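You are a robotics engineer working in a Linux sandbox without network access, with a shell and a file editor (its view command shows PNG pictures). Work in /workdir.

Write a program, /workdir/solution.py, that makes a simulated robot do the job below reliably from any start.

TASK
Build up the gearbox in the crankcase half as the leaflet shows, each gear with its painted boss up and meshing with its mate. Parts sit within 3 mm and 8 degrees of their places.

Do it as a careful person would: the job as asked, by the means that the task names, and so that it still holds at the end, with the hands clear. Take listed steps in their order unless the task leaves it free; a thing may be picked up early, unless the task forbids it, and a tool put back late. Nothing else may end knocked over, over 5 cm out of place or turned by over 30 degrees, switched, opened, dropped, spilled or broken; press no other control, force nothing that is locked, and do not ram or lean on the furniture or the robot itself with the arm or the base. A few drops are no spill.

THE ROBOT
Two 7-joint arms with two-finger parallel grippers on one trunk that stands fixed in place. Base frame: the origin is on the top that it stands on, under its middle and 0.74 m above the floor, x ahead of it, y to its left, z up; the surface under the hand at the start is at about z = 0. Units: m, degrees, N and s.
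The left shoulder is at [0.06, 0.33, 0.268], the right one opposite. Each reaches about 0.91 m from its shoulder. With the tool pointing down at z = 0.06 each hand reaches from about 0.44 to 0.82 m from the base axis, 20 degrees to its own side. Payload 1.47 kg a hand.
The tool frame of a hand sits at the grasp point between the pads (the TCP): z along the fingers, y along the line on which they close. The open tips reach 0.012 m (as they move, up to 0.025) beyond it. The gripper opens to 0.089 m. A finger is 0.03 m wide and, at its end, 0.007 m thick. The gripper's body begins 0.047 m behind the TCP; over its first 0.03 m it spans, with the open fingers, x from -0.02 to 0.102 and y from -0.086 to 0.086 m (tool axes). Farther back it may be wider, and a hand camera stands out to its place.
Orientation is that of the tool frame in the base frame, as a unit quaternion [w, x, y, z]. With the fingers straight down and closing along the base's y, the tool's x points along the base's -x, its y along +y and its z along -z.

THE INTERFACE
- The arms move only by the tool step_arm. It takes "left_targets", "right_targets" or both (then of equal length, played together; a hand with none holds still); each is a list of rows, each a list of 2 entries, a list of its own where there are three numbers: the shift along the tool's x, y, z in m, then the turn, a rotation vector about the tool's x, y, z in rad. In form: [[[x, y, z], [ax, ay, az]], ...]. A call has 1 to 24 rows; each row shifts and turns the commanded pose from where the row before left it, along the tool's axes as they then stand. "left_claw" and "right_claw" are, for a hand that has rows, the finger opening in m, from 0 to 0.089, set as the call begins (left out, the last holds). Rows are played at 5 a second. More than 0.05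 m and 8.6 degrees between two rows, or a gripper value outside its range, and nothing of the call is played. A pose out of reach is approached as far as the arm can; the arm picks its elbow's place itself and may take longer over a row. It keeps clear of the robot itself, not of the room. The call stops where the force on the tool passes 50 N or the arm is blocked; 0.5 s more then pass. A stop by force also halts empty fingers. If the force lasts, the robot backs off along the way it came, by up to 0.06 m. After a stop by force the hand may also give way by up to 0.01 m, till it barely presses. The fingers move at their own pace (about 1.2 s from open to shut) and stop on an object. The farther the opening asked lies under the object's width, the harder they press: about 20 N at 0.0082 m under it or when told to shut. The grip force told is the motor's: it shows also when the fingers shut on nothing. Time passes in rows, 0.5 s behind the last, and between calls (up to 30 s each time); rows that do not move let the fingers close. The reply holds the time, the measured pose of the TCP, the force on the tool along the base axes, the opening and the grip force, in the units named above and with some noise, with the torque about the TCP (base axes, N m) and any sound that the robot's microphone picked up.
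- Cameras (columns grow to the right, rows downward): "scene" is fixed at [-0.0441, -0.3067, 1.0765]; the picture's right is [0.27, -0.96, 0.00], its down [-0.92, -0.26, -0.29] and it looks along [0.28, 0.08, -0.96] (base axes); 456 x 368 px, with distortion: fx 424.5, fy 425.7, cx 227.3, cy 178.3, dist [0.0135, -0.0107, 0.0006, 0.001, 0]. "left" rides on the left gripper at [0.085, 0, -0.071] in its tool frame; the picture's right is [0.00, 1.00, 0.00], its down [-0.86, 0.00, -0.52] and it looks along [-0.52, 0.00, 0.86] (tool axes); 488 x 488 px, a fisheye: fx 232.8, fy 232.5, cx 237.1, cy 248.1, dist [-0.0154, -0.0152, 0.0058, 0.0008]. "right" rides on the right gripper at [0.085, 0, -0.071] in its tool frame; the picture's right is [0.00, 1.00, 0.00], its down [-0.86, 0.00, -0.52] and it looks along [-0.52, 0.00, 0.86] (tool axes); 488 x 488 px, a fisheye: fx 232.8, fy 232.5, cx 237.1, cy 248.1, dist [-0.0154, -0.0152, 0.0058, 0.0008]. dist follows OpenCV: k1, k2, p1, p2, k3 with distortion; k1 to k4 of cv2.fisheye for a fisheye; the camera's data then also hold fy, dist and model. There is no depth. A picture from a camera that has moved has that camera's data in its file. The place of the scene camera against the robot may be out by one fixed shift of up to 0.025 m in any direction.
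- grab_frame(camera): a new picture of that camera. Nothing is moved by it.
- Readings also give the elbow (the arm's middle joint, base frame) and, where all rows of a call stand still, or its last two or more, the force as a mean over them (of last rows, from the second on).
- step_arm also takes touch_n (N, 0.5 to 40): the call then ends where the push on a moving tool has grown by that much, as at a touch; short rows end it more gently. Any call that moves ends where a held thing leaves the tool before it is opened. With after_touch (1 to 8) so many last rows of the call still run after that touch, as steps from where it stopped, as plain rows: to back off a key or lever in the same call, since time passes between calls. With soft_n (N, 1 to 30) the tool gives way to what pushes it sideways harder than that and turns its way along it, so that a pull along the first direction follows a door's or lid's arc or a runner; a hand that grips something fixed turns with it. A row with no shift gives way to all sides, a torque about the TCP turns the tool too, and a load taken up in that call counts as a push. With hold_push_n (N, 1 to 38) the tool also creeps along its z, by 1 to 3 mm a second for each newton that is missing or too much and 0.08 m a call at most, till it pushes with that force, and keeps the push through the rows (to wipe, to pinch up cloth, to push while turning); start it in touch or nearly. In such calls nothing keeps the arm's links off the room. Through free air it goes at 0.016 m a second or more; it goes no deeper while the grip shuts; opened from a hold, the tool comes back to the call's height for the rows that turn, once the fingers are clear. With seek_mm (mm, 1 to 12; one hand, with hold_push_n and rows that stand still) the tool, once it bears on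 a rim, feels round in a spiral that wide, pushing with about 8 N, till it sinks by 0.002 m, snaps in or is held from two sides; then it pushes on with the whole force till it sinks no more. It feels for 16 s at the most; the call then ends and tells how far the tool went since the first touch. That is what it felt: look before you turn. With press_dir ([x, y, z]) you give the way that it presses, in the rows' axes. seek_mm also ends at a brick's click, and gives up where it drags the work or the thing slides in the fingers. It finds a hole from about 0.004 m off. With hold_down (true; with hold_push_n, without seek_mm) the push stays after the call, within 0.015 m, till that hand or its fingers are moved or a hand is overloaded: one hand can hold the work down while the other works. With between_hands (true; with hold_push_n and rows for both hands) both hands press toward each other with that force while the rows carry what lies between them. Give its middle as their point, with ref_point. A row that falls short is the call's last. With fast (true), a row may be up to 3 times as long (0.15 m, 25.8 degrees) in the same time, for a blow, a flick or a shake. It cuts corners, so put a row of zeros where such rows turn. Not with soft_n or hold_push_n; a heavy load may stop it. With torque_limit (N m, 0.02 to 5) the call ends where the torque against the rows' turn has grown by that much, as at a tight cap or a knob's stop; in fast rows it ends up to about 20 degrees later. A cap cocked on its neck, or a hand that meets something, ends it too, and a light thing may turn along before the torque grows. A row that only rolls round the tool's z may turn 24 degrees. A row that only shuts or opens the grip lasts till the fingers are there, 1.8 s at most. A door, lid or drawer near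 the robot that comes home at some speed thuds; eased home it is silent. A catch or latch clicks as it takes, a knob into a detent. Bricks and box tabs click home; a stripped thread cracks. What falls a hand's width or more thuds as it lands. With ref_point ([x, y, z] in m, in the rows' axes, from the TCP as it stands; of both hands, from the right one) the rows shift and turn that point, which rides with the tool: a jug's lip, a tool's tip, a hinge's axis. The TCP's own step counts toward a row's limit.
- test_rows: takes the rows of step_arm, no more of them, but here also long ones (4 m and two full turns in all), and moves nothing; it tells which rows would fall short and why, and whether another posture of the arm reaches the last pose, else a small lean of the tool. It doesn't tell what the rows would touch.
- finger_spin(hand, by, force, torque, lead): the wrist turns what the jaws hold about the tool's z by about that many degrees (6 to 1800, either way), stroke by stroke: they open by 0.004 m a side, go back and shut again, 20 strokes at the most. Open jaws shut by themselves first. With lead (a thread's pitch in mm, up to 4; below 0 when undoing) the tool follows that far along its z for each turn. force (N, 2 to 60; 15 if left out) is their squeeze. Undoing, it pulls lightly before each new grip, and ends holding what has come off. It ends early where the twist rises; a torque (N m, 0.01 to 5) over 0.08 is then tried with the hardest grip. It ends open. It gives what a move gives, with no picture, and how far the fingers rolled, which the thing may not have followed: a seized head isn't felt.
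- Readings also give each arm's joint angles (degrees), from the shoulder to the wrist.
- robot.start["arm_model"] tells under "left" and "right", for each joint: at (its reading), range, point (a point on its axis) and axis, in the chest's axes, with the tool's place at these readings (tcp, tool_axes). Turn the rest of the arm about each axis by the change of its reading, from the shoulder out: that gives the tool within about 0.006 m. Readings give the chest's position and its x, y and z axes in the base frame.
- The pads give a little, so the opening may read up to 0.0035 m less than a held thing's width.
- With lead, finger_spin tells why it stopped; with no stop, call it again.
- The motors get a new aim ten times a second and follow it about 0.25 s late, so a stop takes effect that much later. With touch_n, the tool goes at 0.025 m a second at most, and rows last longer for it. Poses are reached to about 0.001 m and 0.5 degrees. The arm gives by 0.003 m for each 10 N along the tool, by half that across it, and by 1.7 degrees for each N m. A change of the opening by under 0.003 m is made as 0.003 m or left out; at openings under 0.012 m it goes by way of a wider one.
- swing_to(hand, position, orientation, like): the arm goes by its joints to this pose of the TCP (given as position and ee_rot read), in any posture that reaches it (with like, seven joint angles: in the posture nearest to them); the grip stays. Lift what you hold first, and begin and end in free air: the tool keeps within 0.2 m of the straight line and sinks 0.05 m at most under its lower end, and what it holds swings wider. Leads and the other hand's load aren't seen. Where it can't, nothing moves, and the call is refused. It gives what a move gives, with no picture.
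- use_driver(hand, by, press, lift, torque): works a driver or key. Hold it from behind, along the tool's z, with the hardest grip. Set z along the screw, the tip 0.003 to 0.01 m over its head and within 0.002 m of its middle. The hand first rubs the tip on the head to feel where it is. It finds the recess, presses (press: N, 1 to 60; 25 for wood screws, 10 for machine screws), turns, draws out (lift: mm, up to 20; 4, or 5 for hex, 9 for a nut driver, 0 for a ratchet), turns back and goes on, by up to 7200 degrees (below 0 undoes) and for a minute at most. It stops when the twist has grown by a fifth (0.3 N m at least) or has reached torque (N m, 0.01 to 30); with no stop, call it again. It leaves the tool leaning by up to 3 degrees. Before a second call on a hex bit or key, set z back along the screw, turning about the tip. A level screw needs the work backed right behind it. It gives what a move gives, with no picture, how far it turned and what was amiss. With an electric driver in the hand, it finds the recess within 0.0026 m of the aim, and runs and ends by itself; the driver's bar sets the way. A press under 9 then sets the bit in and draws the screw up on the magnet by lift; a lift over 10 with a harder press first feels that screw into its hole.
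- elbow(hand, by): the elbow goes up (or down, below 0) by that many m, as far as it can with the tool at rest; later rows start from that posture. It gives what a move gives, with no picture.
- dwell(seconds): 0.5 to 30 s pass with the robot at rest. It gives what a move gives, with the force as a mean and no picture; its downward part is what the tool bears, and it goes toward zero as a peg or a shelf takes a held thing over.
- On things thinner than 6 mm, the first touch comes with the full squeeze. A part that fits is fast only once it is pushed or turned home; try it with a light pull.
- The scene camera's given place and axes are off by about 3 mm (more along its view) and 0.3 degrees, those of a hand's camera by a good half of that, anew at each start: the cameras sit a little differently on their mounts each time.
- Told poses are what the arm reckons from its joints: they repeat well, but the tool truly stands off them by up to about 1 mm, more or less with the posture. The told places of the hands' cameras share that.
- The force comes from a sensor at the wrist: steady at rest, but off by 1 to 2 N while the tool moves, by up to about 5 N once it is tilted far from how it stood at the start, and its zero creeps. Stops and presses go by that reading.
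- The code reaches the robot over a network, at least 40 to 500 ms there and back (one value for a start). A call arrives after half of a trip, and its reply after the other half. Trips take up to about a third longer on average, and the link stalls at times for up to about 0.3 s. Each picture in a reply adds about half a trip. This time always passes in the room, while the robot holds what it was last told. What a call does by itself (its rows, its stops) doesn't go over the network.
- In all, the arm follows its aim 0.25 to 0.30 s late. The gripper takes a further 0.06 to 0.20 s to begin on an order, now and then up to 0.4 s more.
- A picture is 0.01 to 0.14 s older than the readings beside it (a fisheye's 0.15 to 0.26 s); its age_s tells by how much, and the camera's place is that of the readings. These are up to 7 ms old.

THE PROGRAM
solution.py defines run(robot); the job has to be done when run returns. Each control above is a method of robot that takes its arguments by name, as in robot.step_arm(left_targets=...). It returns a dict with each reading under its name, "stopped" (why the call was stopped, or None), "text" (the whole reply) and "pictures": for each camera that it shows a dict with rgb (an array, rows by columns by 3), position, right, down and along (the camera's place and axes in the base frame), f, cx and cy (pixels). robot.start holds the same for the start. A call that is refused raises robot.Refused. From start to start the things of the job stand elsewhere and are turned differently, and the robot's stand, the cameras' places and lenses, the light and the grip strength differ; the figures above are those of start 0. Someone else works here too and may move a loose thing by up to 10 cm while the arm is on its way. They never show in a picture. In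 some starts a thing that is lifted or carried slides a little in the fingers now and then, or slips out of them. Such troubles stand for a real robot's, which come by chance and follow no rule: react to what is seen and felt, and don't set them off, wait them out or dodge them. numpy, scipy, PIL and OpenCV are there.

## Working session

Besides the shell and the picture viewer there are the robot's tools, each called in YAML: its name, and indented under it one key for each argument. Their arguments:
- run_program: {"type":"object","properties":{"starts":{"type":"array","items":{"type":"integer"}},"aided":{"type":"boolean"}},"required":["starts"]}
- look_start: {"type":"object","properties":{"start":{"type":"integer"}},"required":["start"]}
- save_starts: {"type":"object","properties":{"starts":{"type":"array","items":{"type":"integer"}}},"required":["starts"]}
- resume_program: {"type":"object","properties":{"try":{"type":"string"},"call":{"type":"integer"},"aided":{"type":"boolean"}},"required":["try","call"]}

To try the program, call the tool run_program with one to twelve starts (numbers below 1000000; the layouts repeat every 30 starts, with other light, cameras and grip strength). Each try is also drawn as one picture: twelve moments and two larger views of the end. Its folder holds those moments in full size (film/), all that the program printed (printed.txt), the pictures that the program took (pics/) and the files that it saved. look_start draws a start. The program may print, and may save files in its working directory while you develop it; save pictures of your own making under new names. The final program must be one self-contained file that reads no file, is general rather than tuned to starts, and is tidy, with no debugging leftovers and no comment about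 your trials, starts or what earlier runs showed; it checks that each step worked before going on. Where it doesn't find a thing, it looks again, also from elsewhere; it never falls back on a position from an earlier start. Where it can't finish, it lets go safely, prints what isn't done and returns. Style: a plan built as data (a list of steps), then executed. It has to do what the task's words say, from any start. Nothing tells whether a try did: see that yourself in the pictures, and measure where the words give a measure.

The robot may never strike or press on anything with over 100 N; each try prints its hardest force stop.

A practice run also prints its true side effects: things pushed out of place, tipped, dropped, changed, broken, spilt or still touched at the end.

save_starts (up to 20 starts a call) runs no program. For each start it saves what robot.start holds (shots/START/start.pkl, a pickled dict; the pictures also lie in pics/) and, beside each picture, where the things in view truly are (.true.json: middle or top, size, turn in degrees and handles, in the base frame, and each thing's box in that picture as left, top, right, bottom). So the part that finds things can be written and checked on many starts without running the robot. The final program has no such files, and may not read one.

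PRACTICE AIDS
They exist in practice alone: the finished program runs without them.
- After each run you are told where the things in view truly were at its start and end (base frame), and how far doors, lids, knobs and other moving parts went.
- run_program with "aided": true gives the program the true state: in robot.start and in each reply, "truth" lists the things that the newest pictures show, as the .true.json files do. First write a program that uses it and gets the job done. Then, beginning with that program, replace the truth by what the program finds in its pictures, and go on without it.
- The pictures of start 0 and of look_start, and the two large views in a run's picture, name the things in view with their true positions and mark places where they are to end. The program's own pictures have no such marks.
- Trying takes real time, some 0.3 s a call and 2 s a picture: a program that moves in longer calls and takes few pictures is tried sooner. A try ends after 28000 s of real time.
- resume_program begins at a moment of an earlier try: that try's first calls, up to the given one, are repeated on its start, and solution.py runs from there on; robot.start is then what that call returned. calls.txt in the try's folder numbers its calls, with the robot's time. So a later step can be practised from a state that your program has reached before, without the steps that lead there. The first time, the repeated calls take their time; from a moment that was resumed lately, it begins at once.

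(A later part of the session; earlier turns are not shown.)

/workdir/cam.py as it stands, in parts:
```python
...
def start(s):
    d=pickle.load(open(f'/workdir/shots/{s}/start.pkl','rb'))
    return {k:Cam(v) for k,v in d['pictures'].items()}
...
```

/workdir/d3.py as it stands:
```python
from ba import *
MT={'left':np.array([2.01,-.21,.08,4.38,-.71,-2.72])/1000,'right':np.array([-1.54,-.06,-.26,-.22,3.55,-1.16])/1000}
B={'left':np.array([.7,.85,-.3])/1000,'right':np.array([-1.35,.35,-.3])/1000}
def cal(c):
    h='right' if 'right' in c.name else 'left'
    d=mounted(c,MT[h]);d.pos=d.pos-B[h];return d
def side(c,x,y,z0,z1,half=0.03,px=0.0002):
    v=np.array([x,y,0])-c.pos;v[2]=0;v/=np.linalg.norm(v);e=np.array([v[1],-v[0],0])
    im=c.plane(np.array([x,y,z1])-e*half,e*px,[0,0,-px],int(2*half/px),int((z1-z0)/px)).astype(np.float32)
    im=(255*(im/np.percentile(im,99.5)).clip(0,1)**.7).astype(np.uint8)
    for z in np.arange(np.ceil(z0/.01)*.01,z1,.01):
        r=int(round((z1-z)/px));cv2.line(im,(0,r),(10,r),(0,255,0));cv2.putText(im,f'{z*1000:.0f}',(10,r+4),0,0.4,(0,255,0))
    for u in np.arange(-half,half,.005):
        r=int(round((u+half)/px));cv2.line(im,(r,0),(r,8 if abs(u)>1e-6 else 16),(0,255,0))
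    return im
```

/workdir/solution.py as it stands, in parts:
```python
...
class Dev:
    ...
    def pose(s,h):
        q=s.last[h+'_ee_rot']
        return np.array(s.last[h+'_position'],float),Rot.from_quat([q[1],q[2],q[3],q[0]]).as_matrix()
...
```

View /workdir/v/a.png

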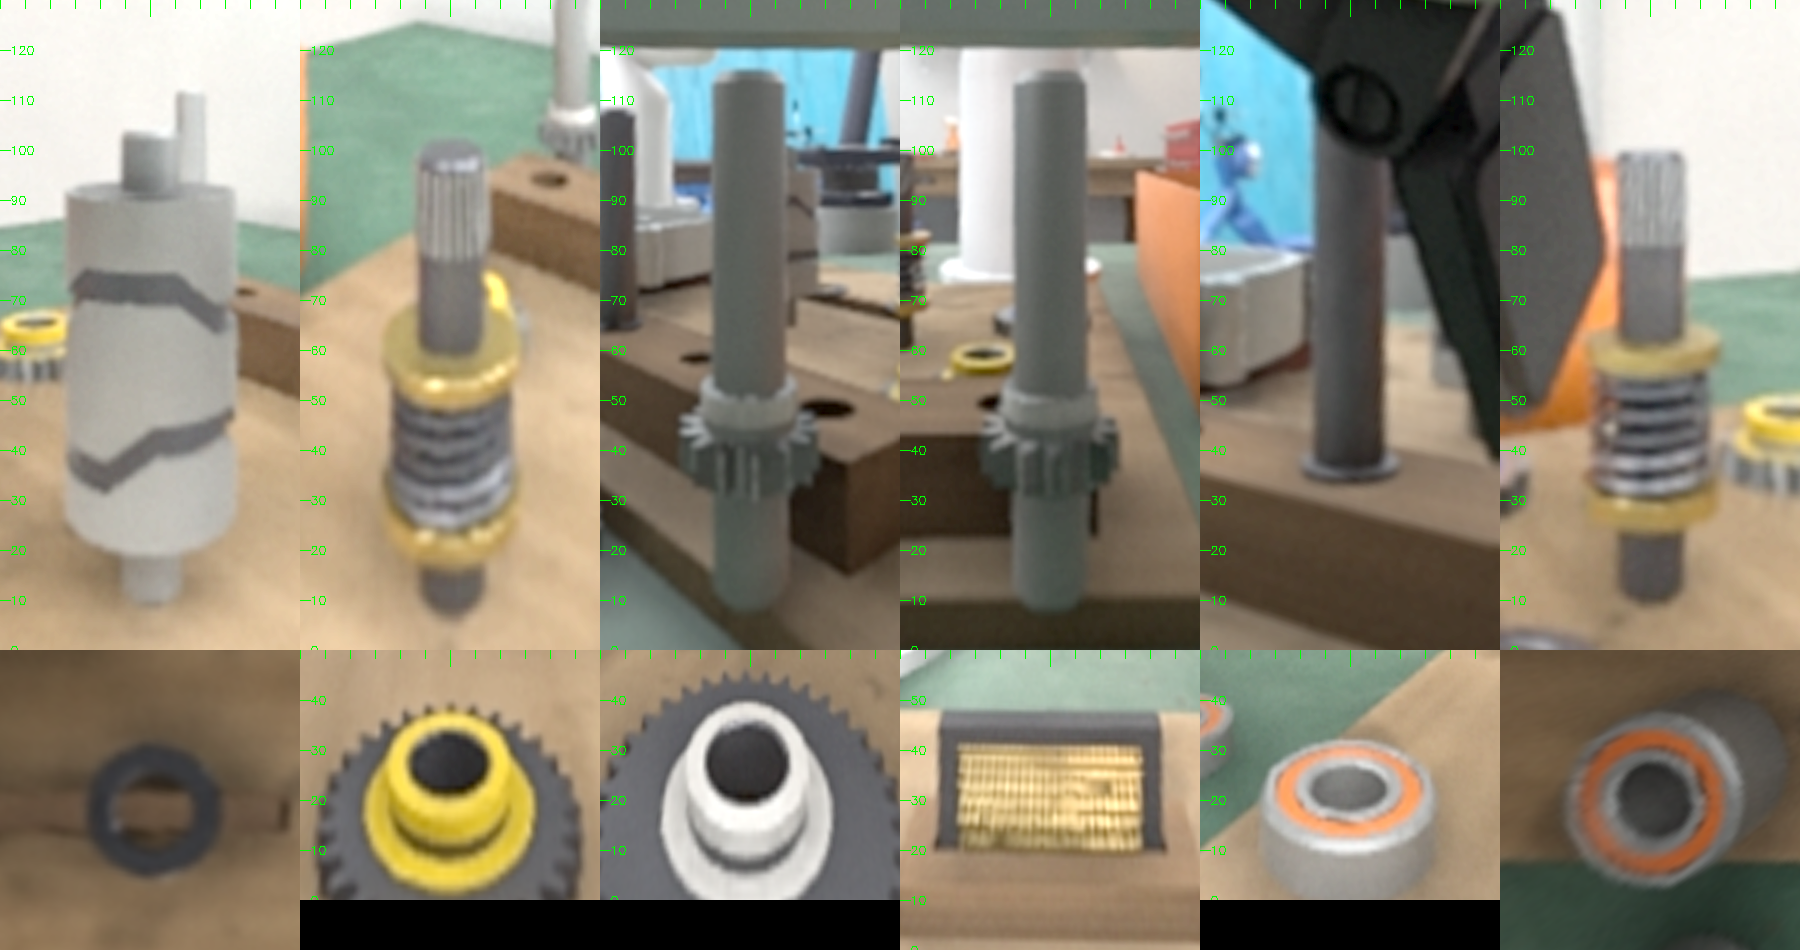

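```bash
cd /workdir; df -h . | tail -1
mkdir -p src; cat > src/00_head.py <<'E'
"""Builds up the gearbox in the crankcase half, step by step as the leaflet shows.

Lengths are in mm and angles in degrees; places are in the robot's base frame unless said otherwise.
"""
import copy
import itertools
from dataclasses import dataclass, field

import cv2
import numpy as np
from scipy import ndimage
from scipy.spatial.transform import Rotation

EAST, NORTH, UP = np.eye(3)


class Setback(Exception):
    """A step went wrong in a way that another attempt may mend."""


# ---------------------------------------------------------------- geometry

def vec(*values):
    return np.array(values, float)


def norm(v):
    return np.linalg.norm(v, axis=-1)


def unit(v):
    return v / (norm(v)[..., None] + 1e-12)


def wrap(angle):
    return (angle + 180) % 360 - 180


def azimuth(v):
    return np.degrees(np.arctan2(v[1], v[0]))


def heading(angle):
    return vec(np.cos(np.radians(angle)), np.sin(np.radians(angle)), 0)


def between(a, b):
    return np.degrees(np.arccos(np.clip(a @ b, -1, 1)))


def turn(axis, angle=1.0):
    """The rotation about an axis by an angle, which the axis' length multiplies."""
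    return Rotation.from_rotvec(np.radians(angle) * axis).as_matrix()


def turn_of(rotation):
    return Rotation.from_matrix(rotation).as_rotvec(degrees=True)


def swing(a, b):
    """The least rotation that takes one direction into another."""
    across = np.cross(a, b)
    if norm(across) < 1e-9:
        across = np.cross(a, EAST if abs(a[0]) < 0.9 else NORTH)
    return turn(unit(across), between(a, b))


@dataclass(eq=False)
class Pose:
    """A frame: its origin and its axes as columns."""
    at: np.ndarray
    axes: np.ndarray = field(default_factory=lambda: np.eye(3))

    @property
    def axis(self):
        return self.axes[:, 2]

    def __call__(self, points):
        return points @ self.axes.T + self.at

    def __mul__(self, other):
        return Pose(self(other.at), self.axes @ other.axes)

    def local(self, points):
        return (points - self.at) @ self.axes

    def inverse(self):
        return Pose(-self.at @ self.axes, self.axes.T)

    def shifted(self, by):
        return Pose(self.at + by, self.axes)

    def turned(self, rotation, about):
        return Pose(about + rotation @ (self.at - about), rotation @ self.axes)

    def along(self, height):
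        return self.at + height * self.axis


def upright_tool(at, camera_side):
    """The tool pointing down, with its camera standing out toward an azimuth."""
    return Pose(np.asarray(at, float), turn(UP, camera_side) @ np.diag([1.0, -1.0, -1.0]))


def lean_and_side(axes):
    """Splits a tool's orientation into its lean (a rotation vector) and its camera's azimuth."""
    lean = swing(-UP, axes[:, 2])
    return turn_of(lean), azimuth(lean.T @ axes[:, 0])


E
cat > src/10_view.py <<'E'
# ---------------------------------------------------------------- cameras

CAMERA_IN_TOOL = vec(85, 0, -70.5)


class View:
    """A picture of a hand's fisheye camera, with the place from which it was taken."""

    def __init__(self, picture, tool, gap):
        self.rgb = np.asarray(picture["rgb"])[..., :3].astype(np.float32)
        self.smooth = cv2.GaussianBlur(self.rgb, (0, 0), 0.6)
        axes = np.array([picture["right"], picture["down"], picture["along"]], float).T
        self.told = Pose(1000 * np.array(picture["position"], float), Rotation.from_matrix(axes).as_matrix())
        self.pose = self.told
        self.focal = vec(picture["f"], picture["fy"])
        self.centre = vec(picture["cx"], picture["cy"])
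        self.lens = [float(k) for k in picture["dist"]]
        self.tool = tool
        self.gap = gap

    def mounted(self, mount):
        """This view corrected by a mount: shift and turn in the camera's axes, then a shift in the base's."""
        view = copy.copy(self)
        view.pose = (self.told * Pose(mount[:3], turn(mount[3:6]))).shifted(mount[6:])
        return view

    def stretch(self, angle):
        square = angle * angle
        k1, k2, k3, k4 = self.lens
        return 1 + square * (k1 + square * (k2 + square * (k3 + square * k4)))

    def project(self, points):
        local = self.pose.local(points)
        off_axis = np.hypot(local[..., 0], local[..., 1]) + 1e-9
        angle = np.minimum(np.arctan2(off_axis, local[..., 2]), 1.5)
        return self.centre + self.focal * local[..., :2] * (angle * self.stretch(angle) / off_axis)[..., None]

    def ray(self, pixels):
        flat = (pixels - self.centre) / self.focal
        angle = radius = norm(flat) + 1e-9
        for _ in range(6):
            angle = radius / self.stretch(angle)
        local = np.concatenate([flat * (np.sin(angle) / radius)[..., None], np.cos(angle)[..., None]], -1)
        return local @ self.pose.axes.T


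E
cat > src/40_arm.py <<'E'
# ---------------------------------------------------------------- arms

STILL = [[0, 0, 0], [0, 0, 0]]
WIDE_OPEN = 89.0


class Arm:
    """One arm with its gripper and its camera."""

    def __init__(self, robot, side):
        self.robot = robot
        self.side = side
        self.sign = 1 if side == "left" else -1
        self.reading = robot.start
        self.shoulder = 1000 * (np.array(robot.start["chest position"]) + robot.start["arm_model"][side]["point"][0])
        self.mount = np.zeros(9)

    def read(self, name):
        return np.array(self.reading[f"{self.side}_{name}"], float)

    @property
    def tool(self):
        w, x, y, z = self.read("ee_rot")
        return Pose(1000 * self.read("position"), Rotation.from_quat([x, y, z, w]).as_matrix())

    @property
    def gap(self):
        return 1000 * float(self.read("finger_gap"))

    def bearing(self, tool):
        return azimuth(tool.at - self.shoulder)

    def twist(self, tool):
        """How far the camera stands from the side that faces away from the shoulder: about the last joint's angle."""
        return wrap(lean_and_side(tool.axes)[1] - self.bearing(tool))

    def path(self, start, goal, stride=40.0, twist=None):
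        """Poses along a straight line, turning the way round that keeps the last joint in its range."""
        (lean, side), (goal_lean, _) = lean_and_side(start.axes), lean_and_side(goal.axes)
        twist = self.twist(start) if twist is None else twist
        sweep = self.twist(goal) - twist + wrap(self.bearing(goal) - self.bearing(start))
        count = int(np.ceil(max(norm(goal.at - start.at) / stride, (abs(sweep) + norm(goal_lean - lean)) / 8, 1)))
        return [Pose(start.at + t * (goal.at - start.at),
                     turn(lean + t * (goal_lean - lean)) @ upright_tool(start.at, side + t * sweep).axes)
                for t in np.arange(1, count + 1) / count]

    def path_to(self, goal, stride=40.0):
        twist, joint = self.twist(self.tool), self.sign * self.read("joint angles")[6]
        return self.path(self.tool, goal, stride, twist + 360 * round((joint - twist) / 360))

    def rows(self, poses):
        steps = [a.inverse() * b for a, b in zip([self.tool] + poses, poses)]
        return [[(step.at / 1000).tolist(), np.radians(turn_of(step.axes)).tolist()] for step in steps]

    def play(self, rows, opening=None, **options):
        """Plays rows, and tells why they were stopped, if they were."""
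        if opening is not None:
            options[f"{self.side}_claw"] = float(np.clip(opening, 0, WIDE_OPEN)) / 1000
        for first in range(0, len(rows), 24):
            self.reading = self.robot.step_arm(**{f"{self.side}_targets": rows[first:first + 24]}, **options)
            if self.reading["stopped"]:
                return self.reading["stopped"]
        return None

    def move(self, goal, opening=None, stride=40.0, **options):
        return self.play(self.rows(self.path_to(goal, stride)), opening, **options)

    def look(self):
        self.play([STILL])
        picture = self.robot.grab_frame(camera=self.side)["pictures"][self.side]
        return View(picture, self.tool, self.gap).mounted(self.mount)


E
cat > dev_collect.py <<'E'
import pickle
def run(robot):
    arms={s:Arm(robot,s) for s in ('left','right')}
    T=robot.start['truth']
    T=T['things'] if isinstance(T,dict) else T
    st=[t for t in T if t['name']=='oil strainer'][0]['centre']
    case=vec(st[0]*1000+126,st[1]*1000+227,0)
    log=[]
    def snap(a,tag):
        a.play([STILL]);r=robot.grab_frame(camera=a.side)
        log.append(dict(tag=tag,side=a.side,pic=r['pictures'][a.side],tool=(a.tool.at,a.tool.axes),gap=a.gap,truth=r['truth']))
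    def park(a):
        a.move(upright_tool(a.shoulder*[1,1,0]+[230,a.sign*200,330],a.sign*40))
    for a in arms.values():
        a.move(upright_tool(a.tool.at*[1,1,0]+[0,0,350],180-1e-3*a.sign)) if False else None
    park(arms['right'])
    VIEWS={'left':[(-20,-10,190,-100),(-20,-10,150,-10),(-20,-10,190,70),(-170,130,220,20),(-60,300,220,-100),(60,200,220,-90),(75,300,220,0),(20,320,220,90)],
           'right':[(-20,-30,190,100),(-20,-30,150,10),(-20,-30,190,-70),(-150,-150,220,0),(-50,-280,220,100),(60,-290,220,0),(0,-310,220,-90)]}
    for s in ('left','right'):
        a=arms[s]
        for i,(x,y,z,psi) in enumerate(VIEWS[s]):
            g=upright_tool(case+[x,y,z],psi)
            why=a.move(g)
            if why or norm(a.tool.at-g.at)>5 or abs(a.read('joint angles')[6])>150: print(s,i,why,np.round(a.tool.at-g.at),a.read('joint angles'))
            snap(a,i)
        if s=='left':park(a)
    a=arms['right']
    if st[1]<-0.37:
        a.move(upright_tool(vec(st[0]*1000+60,st[1]*1000,200),0))
        for dx,dy,psi in ((0,0,0),(0,0,90),(-50,20,0),(-80,20,0),(-50,100,0)):
            r=robot.test_rows(right_targets=a.rows([upright_tool(vec(st[0]*1000+dx,st[1]*1000+dy,z),psi) for z in (200,150,100,60,40)]))
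            print(dx,dy,psi,{k:v for k,v in r.items() if k not in('truth','pictures')})
    pickle.dump(dict(log=log,case=case),open('survey.pkl','wb'))
E
cat src/00_head.py src/10_view.py src/40_arm.py dev_collect.py > solution.py
```

```text
/dev/vda        252G  1.6G   80G   2% /
```

run_program:
  starts: [0,4,13,21]
  aided: true

```text
start 0: the program ran to its end; ended at 69 s after 53 calls; force stops 0; side effects: none; picture: runs/010_start0/film.png
truly, at the start (base frame, m): shaft bearing middle [0.092, 0.025, 0.006], turned 144.0 degrees; shaft bearing middle [0.285, 0.076, 0.018], turned 180.0 degrees; main shaft middle [0.461, -0.065, 0.065], turned -90.0 degrees; lay shaft middle [0.461, -0.015, 0.065], turned -90.0 degrees; white marked lay gear middle [0.448, -0.48, 0.02], turned -90.0 degrees; red marked main gear middle [0.358, -0.046, 0.02], turned -101.0 degrees; red marked lay gear middle [0.474, -0.628, 0.02], turned -25.0 degrees; yellow marked main gear middle [0.358, 0.02, 0.02], turned -75.0 degrees; yellow marked lay gear middle [0.351, -0.465, 0.02], turned -173.0 degrees; blue marked main gear middle [0.383, 0.085, 0.02], turned -90.0 degrees; blue marked lay gear middle [0.371, -0.58, 0.02], turned -105.0 degrees; thrust washer middle [0.298, -0.06, 0.021], turned -90.0 degrees; thrust washer middle [0.298, 0.0, 0.021], turned -90.0 degrees; shift drum middle [0.506, 0.041, 0.046], turned -178.0 degrees; kick start spindle middle [0.461, 0.088, 0.062], turned -90.0 degrees; oil strainer middle [0.243, -0.48, 0.029], turned -90.0 degrees
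truly, at the end (base frame, m): shaft bearing middle [0.092, 0.025, 0.006], turned 144.0 degrees; shaft bearing middle [0.285, 0.076, 0.018], turned 180.0 degrees; main shaft middle [0.461, -0.065, 0.065], turned -90.0 degrees; lay shaft middle [0.461, -0.015, 0.065], turned -90.0 degrees; white marked lay gear middle [0.448, -0.48, 0.02], turned -90.0 degrees; red marked main gear middle [0.358, -0.046, 0.02], turned -101.0 degrees; red marked lay gear middle [0.474, -0.628, 0.02], turned -25.0 degrees; yellow marked main gear middle [0.358, 0.02, 0.02], turned -75.0 degrees; yellow marked lay gear middle [0.351, -0.465, 0.02], turned -173.0 degrees; blue marked main gear middle [0.383, 0.085, 0.02], turned -90.0 degrees; blue marked lay gear middle [0.371, -0.58, 0.02], turned -105.0 degrees; thrust washer middle [0.298, -0.06, 0.021], turned -90.0 degrees; thrust washer middle [0.298, 0.0, 0.021], turned -90.0 degrees; shift drum middle [0.506, 0.041, 0.046], turned -178.0 degrees; kick start spindle middle [0.461, 0.088, 0.062], turned -90.0 degrees; oil strainer middle [0.243, -0.48, 0.029], turned -90.0 degrees
0 0 0 {'stopped': None, 'text': 'every row is in reach', 'every row is in reach': ''}
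0 0 90 {'stopped': None, 'text': 'every row is in reach', 'every row is in reach': ''}
-50 20 0 {'stopped': None, 'text': 'every row is in reach', 'every row is in reach': ''}
-80 20 0 {'stopped': None, 'text': 'right hand would fall short: row 5 (row 5: joint 2, 4 at its end (1 is at the shoulder); short by 0.011 m and 0.0 degrees; another posture of the arm reaches the last pose)', 'right hand would fall short': 'row 5 (row 5: joint 2, 4 at its end (1 is at the shoulder); short by 0.011 m and 0.0 degrees; another posture of the arm reaches the last pose)'}
-50 100 0 {'stopped': None, 'text': 'right hand would fall short: row 4, 5 (row 4: joint 2, 4 at its end (1 is at the shoulder); short by 0.031 m and 0.0 degrees; another posture of the arm reaches the last pose)', 'right hand would fall short': 'row 4, 5 (row 4: joint 2, 4 at its end (1 is at the shoulder); short by 0.031 m and 0.0 degrees; another posture of the arm reaches the last pose)'}

start 4: the program ran to its end; ended at 64 s after 47 calls; force stops 0; side effects: none; picture: runs/010_start4/film.png
truly, at the start (base frame, m): shaft bearing middle [0.166, 0.019, 0.018], turned -53.0 degrees; shaft bearing middle [0.247, 0.333, 0.018], turned 20.0 degrees; main shaft middle [0.461, 0.28, 0.052], turned 126.0 degrees; lay shaft middle [0.411, 0.185, 0.065], turned -90.0 degrees; white marked lay gear middle [0.398, -0.28, 0.02], turned -90.0 degrees; red marked main gear middle [0.373, 0.147, 0.02], turned 167.0 degrees; red marked lay gear middle [0.441, -0.406, 0.02], turned -98.0 degrees; yellow marked main gear middle [0.333, 0.21, 0.02], turned -89.0 degrees; yellow marked lay gear middle [0.308, -0.28, 0.02], turned -90.0 degrees; blue marked main gear middle [0.333, 0.285, 0.02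], turned -90.0 degrees; blue marked lay gear middle [0.308, -0.375, 0.02], turned -90.0 degrees; thrust washer middle [0.248, 0.14, 0.021], turned -90.0 degrees; thrust washer middle [0.248, 0.201, 0.021], turned -91.0 degrees; shift drum middle [0.321, 0.177, 0.029], turned 82.0 degrees; kick start spindle middle [0.411, 0.288, 0.062], turned -90.0 degrees; oil strainer middle [0.193, -0.28, 0.029], turned -90.0 degrees
truly, at the end (base frame, m): shaft bearing middle [0.166, 0.019, 0.018], turned -53.0 degrees; shaft bearing middle [0.247, 0.333, 0.018], turned 20.0 degrees; main shaft middle [0.461, 0.28, 0.052], turned 126.0 degrees; lay shaft middle [0.411, 0.185, 0.065], turned -90.0 degrees; white marked lay gear middle [0.398, -0.28, 0.02], turned -90.0 degrees; red marked main gear middle [0.373, 0.147, 0.02], turned 167.0 degrees; red marked lay gear middle [0.441, -0.406, 0.02], turned -98.0 degrees; yellow marked main gear middle [0.333, 0.21, 0.02], turned -89.0 degrees; yellow marked lay gear middle [0.308, -0.28, 0.02], turned -90.0 degrees; blue marked main gear middle [0.333, 0.285, 0.02], turned -90.0 degrees; blue marked lay gear middle [0.308, -0.375, 0.02], turned -90.0 degrees; thrust washer middle [0.248, 0.14, 0.021], turned -90.0 degrees; thrust washer middle [0.248, 0.201, 0.021], turned -91.0 degrees; shift drum middle [0.321, 0.177, 0.029], turned 82.0 degrees; kick start spindle middle [0.411, 0.288, 0.062], turned -90.0 degrees; oil strainer middle [0.193, -0.28, 0.029], turned -90.0 degrees

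start 13: the program ran to its end; ended at 85 s after 53 calls; force stops 0; side effects: none; picture: runs/010_start13/film.png
truly, at the start (base frame, m): shaft bearing middle [0.112, 0.152, 0.006], turned -165.0 degrees; shaft bearing middle [0.203, -0.152, 0.018], turned -27.0 degrees; main shaft middle [0.428, 0.025, 0.064], turned -78.0 degrees; lay shaft middle [0.461, 0.085, 0.065], turned -90.0 degrees; white marked lay gear middle [0.448, -0.38, 0.02], turned -90.0 degrees; red marked main gear middle [0.383, 0.035, 0.02], turned -90.0 degrees; red marked lay gear middle [0.488, -0.504, 0.02], turned -24.0 degrees; yellow marked main gear middle [0.366, 0.104, 0.02], turned 48.0 degrees; yellow marked lay gear middle [0.344, -0.363, 0.02], turned 58.0 degrees; blue marked main gear middle [0.337, 0.192, 0.02], turned 77.0 degrees; blue marked lay gear middle [0.358, -0.475, 0.02], turned -90.0 degrees; thrust washer middle [0.298, 0.04, 0.021], turned -90.0 degrees; thrust washer middle [0.298, 0.1, 0.021], turned -90.0 degrees; shift drum middle [0.518, 0.181, 0.046], turned 76.0 degrees; kick start spindle middle [0.407, 0.188, 0.056], turned 127.0 degrees; oil strainer middle [0.243, -0.38, 0.029], turned -90.0 degrees
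truly, at the end (base frame, m): shaft bearing middle [0.112, 0.152, 0.006], turned -165.0 degrees; shaft bearing middle [0.203, -0.152, 0.018], turned -27.0 degrees; main shaft middle [0.428, 0.025, 0.064], turned -78.0 degrees; lay shaft middle [0.461, 0.085, 0.065], turned -90.0 degrees; white marked lay gear middle [0.448, -0.38, 0.02], turned -90.0 degrees; red marked main gear middle [0.383, 0.035, 0.02], turned -90.0 degrees; red marked lay gear middle [0.488, -0.504, 0.02], turned -24.0 degrees; yellow marked main gear middle [0.366, 0.104, 0.02], turned 48.0 degrees; yellow marked lay gear middle [0.344, -0.363, 0.02], turned 58.0 degrees; blue marked main gear middle [0.337, 0.192, 0.02], turned 77.0 degrees; blue marked lay gear middle [0.358, -0.475, 0.02], turned -90.0 degrees; thrust washer middle [0.298, 0.04, 0.021], turned -90.0 degrees; thrust washer middle [0.298, 0.1, 0.021], turned -90.0 degrees; shift drum middle [0.518, 0.181, 0.046], turned 76.0 degrees; kick start spindle middle [0.407, 0.188, 0.056], turned 127.0 degrees; oil strainer middle [0.243, -0.38, 0.029], turned -90.0 degrees
0 0 0 {'stopped': None, 'text': 'every row is in reach', 'every row is in reach': ''}
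0 0 90 {'stopped': None, 'text': 'every row is in reach', 'every row is in reach': ''}
-50 20 0 {'stopped': None, 'text': 'right hand would fall short: row 4, 5 (row 4: joint 2, 4 at its end (1 is at the shoulder); short by 0.041 m and 0.0 degrees; another posture of the arm reaches the last pose)', 'right hand would fall short': 'row 4, 5 (row 4: joint 2, 4 at its end (1 is at the shoulder); short by 0.041 m and 0.0 degrees; another posture of the arm reaches the last pose)'}
-80 20 0 {'stopped': None, 'text': "right hand would fall short: row 1, 2, 3, 4, 5 (row 1: the arm would meet the robot's body; short by 0.012 m and 0.0 degrees; no clear posture reaches the last pose from here; it does with the tool turned by [30.0, 0.0, 0.0] degrees about the base axes)", 'right hand would fall short': "row 1, 2, 3, 4, 5 (row 1: the arm would meet the robot's body; short by 0.012 m and 0.0 degrees; no clear posture reaches the last pose from here; it does with the tool turned by [30.0, 0.0, 0.0] degrees about the base axes)"}
-50 100 0 {'stopped': None, 'text': 'right hand would fall short: row 4, 5 (row 4: joint 2, 4 at its end (1 is at the shoulder); short by 0.036 m and 0.0 degrees; another posture of the arm reaches the last pose)', 'right hand would fall short': 'row 4, 5 (row 4: joint 2, 4 at its end (1 is at the shoulder); short by 0.036 m and 0.0 degrees; another posture of the arm reaches the last pose)'}

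start 21: the program ran to its end; ended at 68 s after 48 calls; force stops 0; side effects: none; picture: runs/010_start21/film.png
truly, at the start (base frame, m): shaft bearing middle [0.259, 0.273, 0.018], turned 72.0 degrees; shaft bearing middle [0.102, 0.207, 0.006], turned 178.0 degrees; main shaft middle [0.528, 0.124, 0.05], turned 143.0 degrees; lay shaft middle [0.461, 0.185, 0.065], turned -90.0 degrees; white marked lay gear middle [0.474, -0.294, 0.02], turned -87.0 degrees; red marked main gear middle [0.512, 0.227, 0.014], turned 0.0 degrees; red marked lay gear middle [0.448, -0.375, 0.02], turned -90.0 degrees; yellow marked main gear middle [0.413, 0.154, 0.02], turned 163.0 degrees; yellow marked lay gear middle [0.358, -0.28, 0.02], turned -90.0 degrees; blue marked main gear middle [0.383, 0.285, 0.02], turned -90.0 degrees; blue marked lay gear middle [0.333, -0.427, 0.02], turned 167.0 degrees; thrust washer middle [0.298, 0.14, 0.021], turned -90.0 degrees; thrust washer middle [0.298, 0.2, 0.021], turned -90.0 degrees; shift drum middle [0.321, 0.273, 0.058], turned -33.0 degrees; kick start spindle middle [0.461, 0.288, 0.062], turned -90.0 degrees; oil strainer middle [0.243, -0.28, 0.029], turned -90.0 degrees
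truly, at the end (base frame, m): shaft bearing middle [0.259, 0.273, 0.018], turned 72.0 degrees; shaft bearing middle [0.102, 0.207, 0.006], turned 178.0 degrees; main shaft middle [0.528, 0.124, 0.05], turned 143.0 degrees; lay shaft middle [0.461, 0.185, 0.065], turned -90.0 degrees; white marked lay gear middle [0.474, -0.294, 0.02], turned -87.0 degrees; red marked main gear middle [0.512, 0.227, 0.014], turned 0.0 degrees; red marked lay gear middle [0.448, -0.375, 0.02], turned -90.0 degrees; yellow marked main gear middle [0.413, 0.154, 0.02], turned 163.0 degrees; yellow marked lay gear middle [0.358, -0.28, 0.02], turned -90.0 degrees; blue marked main gear middle [0.383, 0.285, 0.02], turned -90.0 degrees; blue marked lay gear middle [0.333, -0.427, 0.02], turned 167.0 degrees; thrust washer middle [0.298, 0.14, 0.021], turned -90.0 degrees; thrust washer middle [0.298, 0.2, 0.021], turned -90.0 degrees; shift drum middle [0.321, 0.273, 0.058], turned -33.0 degrees; kick start spindle middle [0.461, 0.288, 0.062], turned -90.0 degrees; oil strainer middle [0.243, -0.28, 0.029], turned -90.0 degrees
```

```bash
cd /workdir
sed -i 's/if st\[1\]<-0.37:/if False:/' dev_collect.py; cat src/00_head.py src/10_view.py src/40_arm.py dev_collect.py > solution.py
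```

```text
(no output)
```

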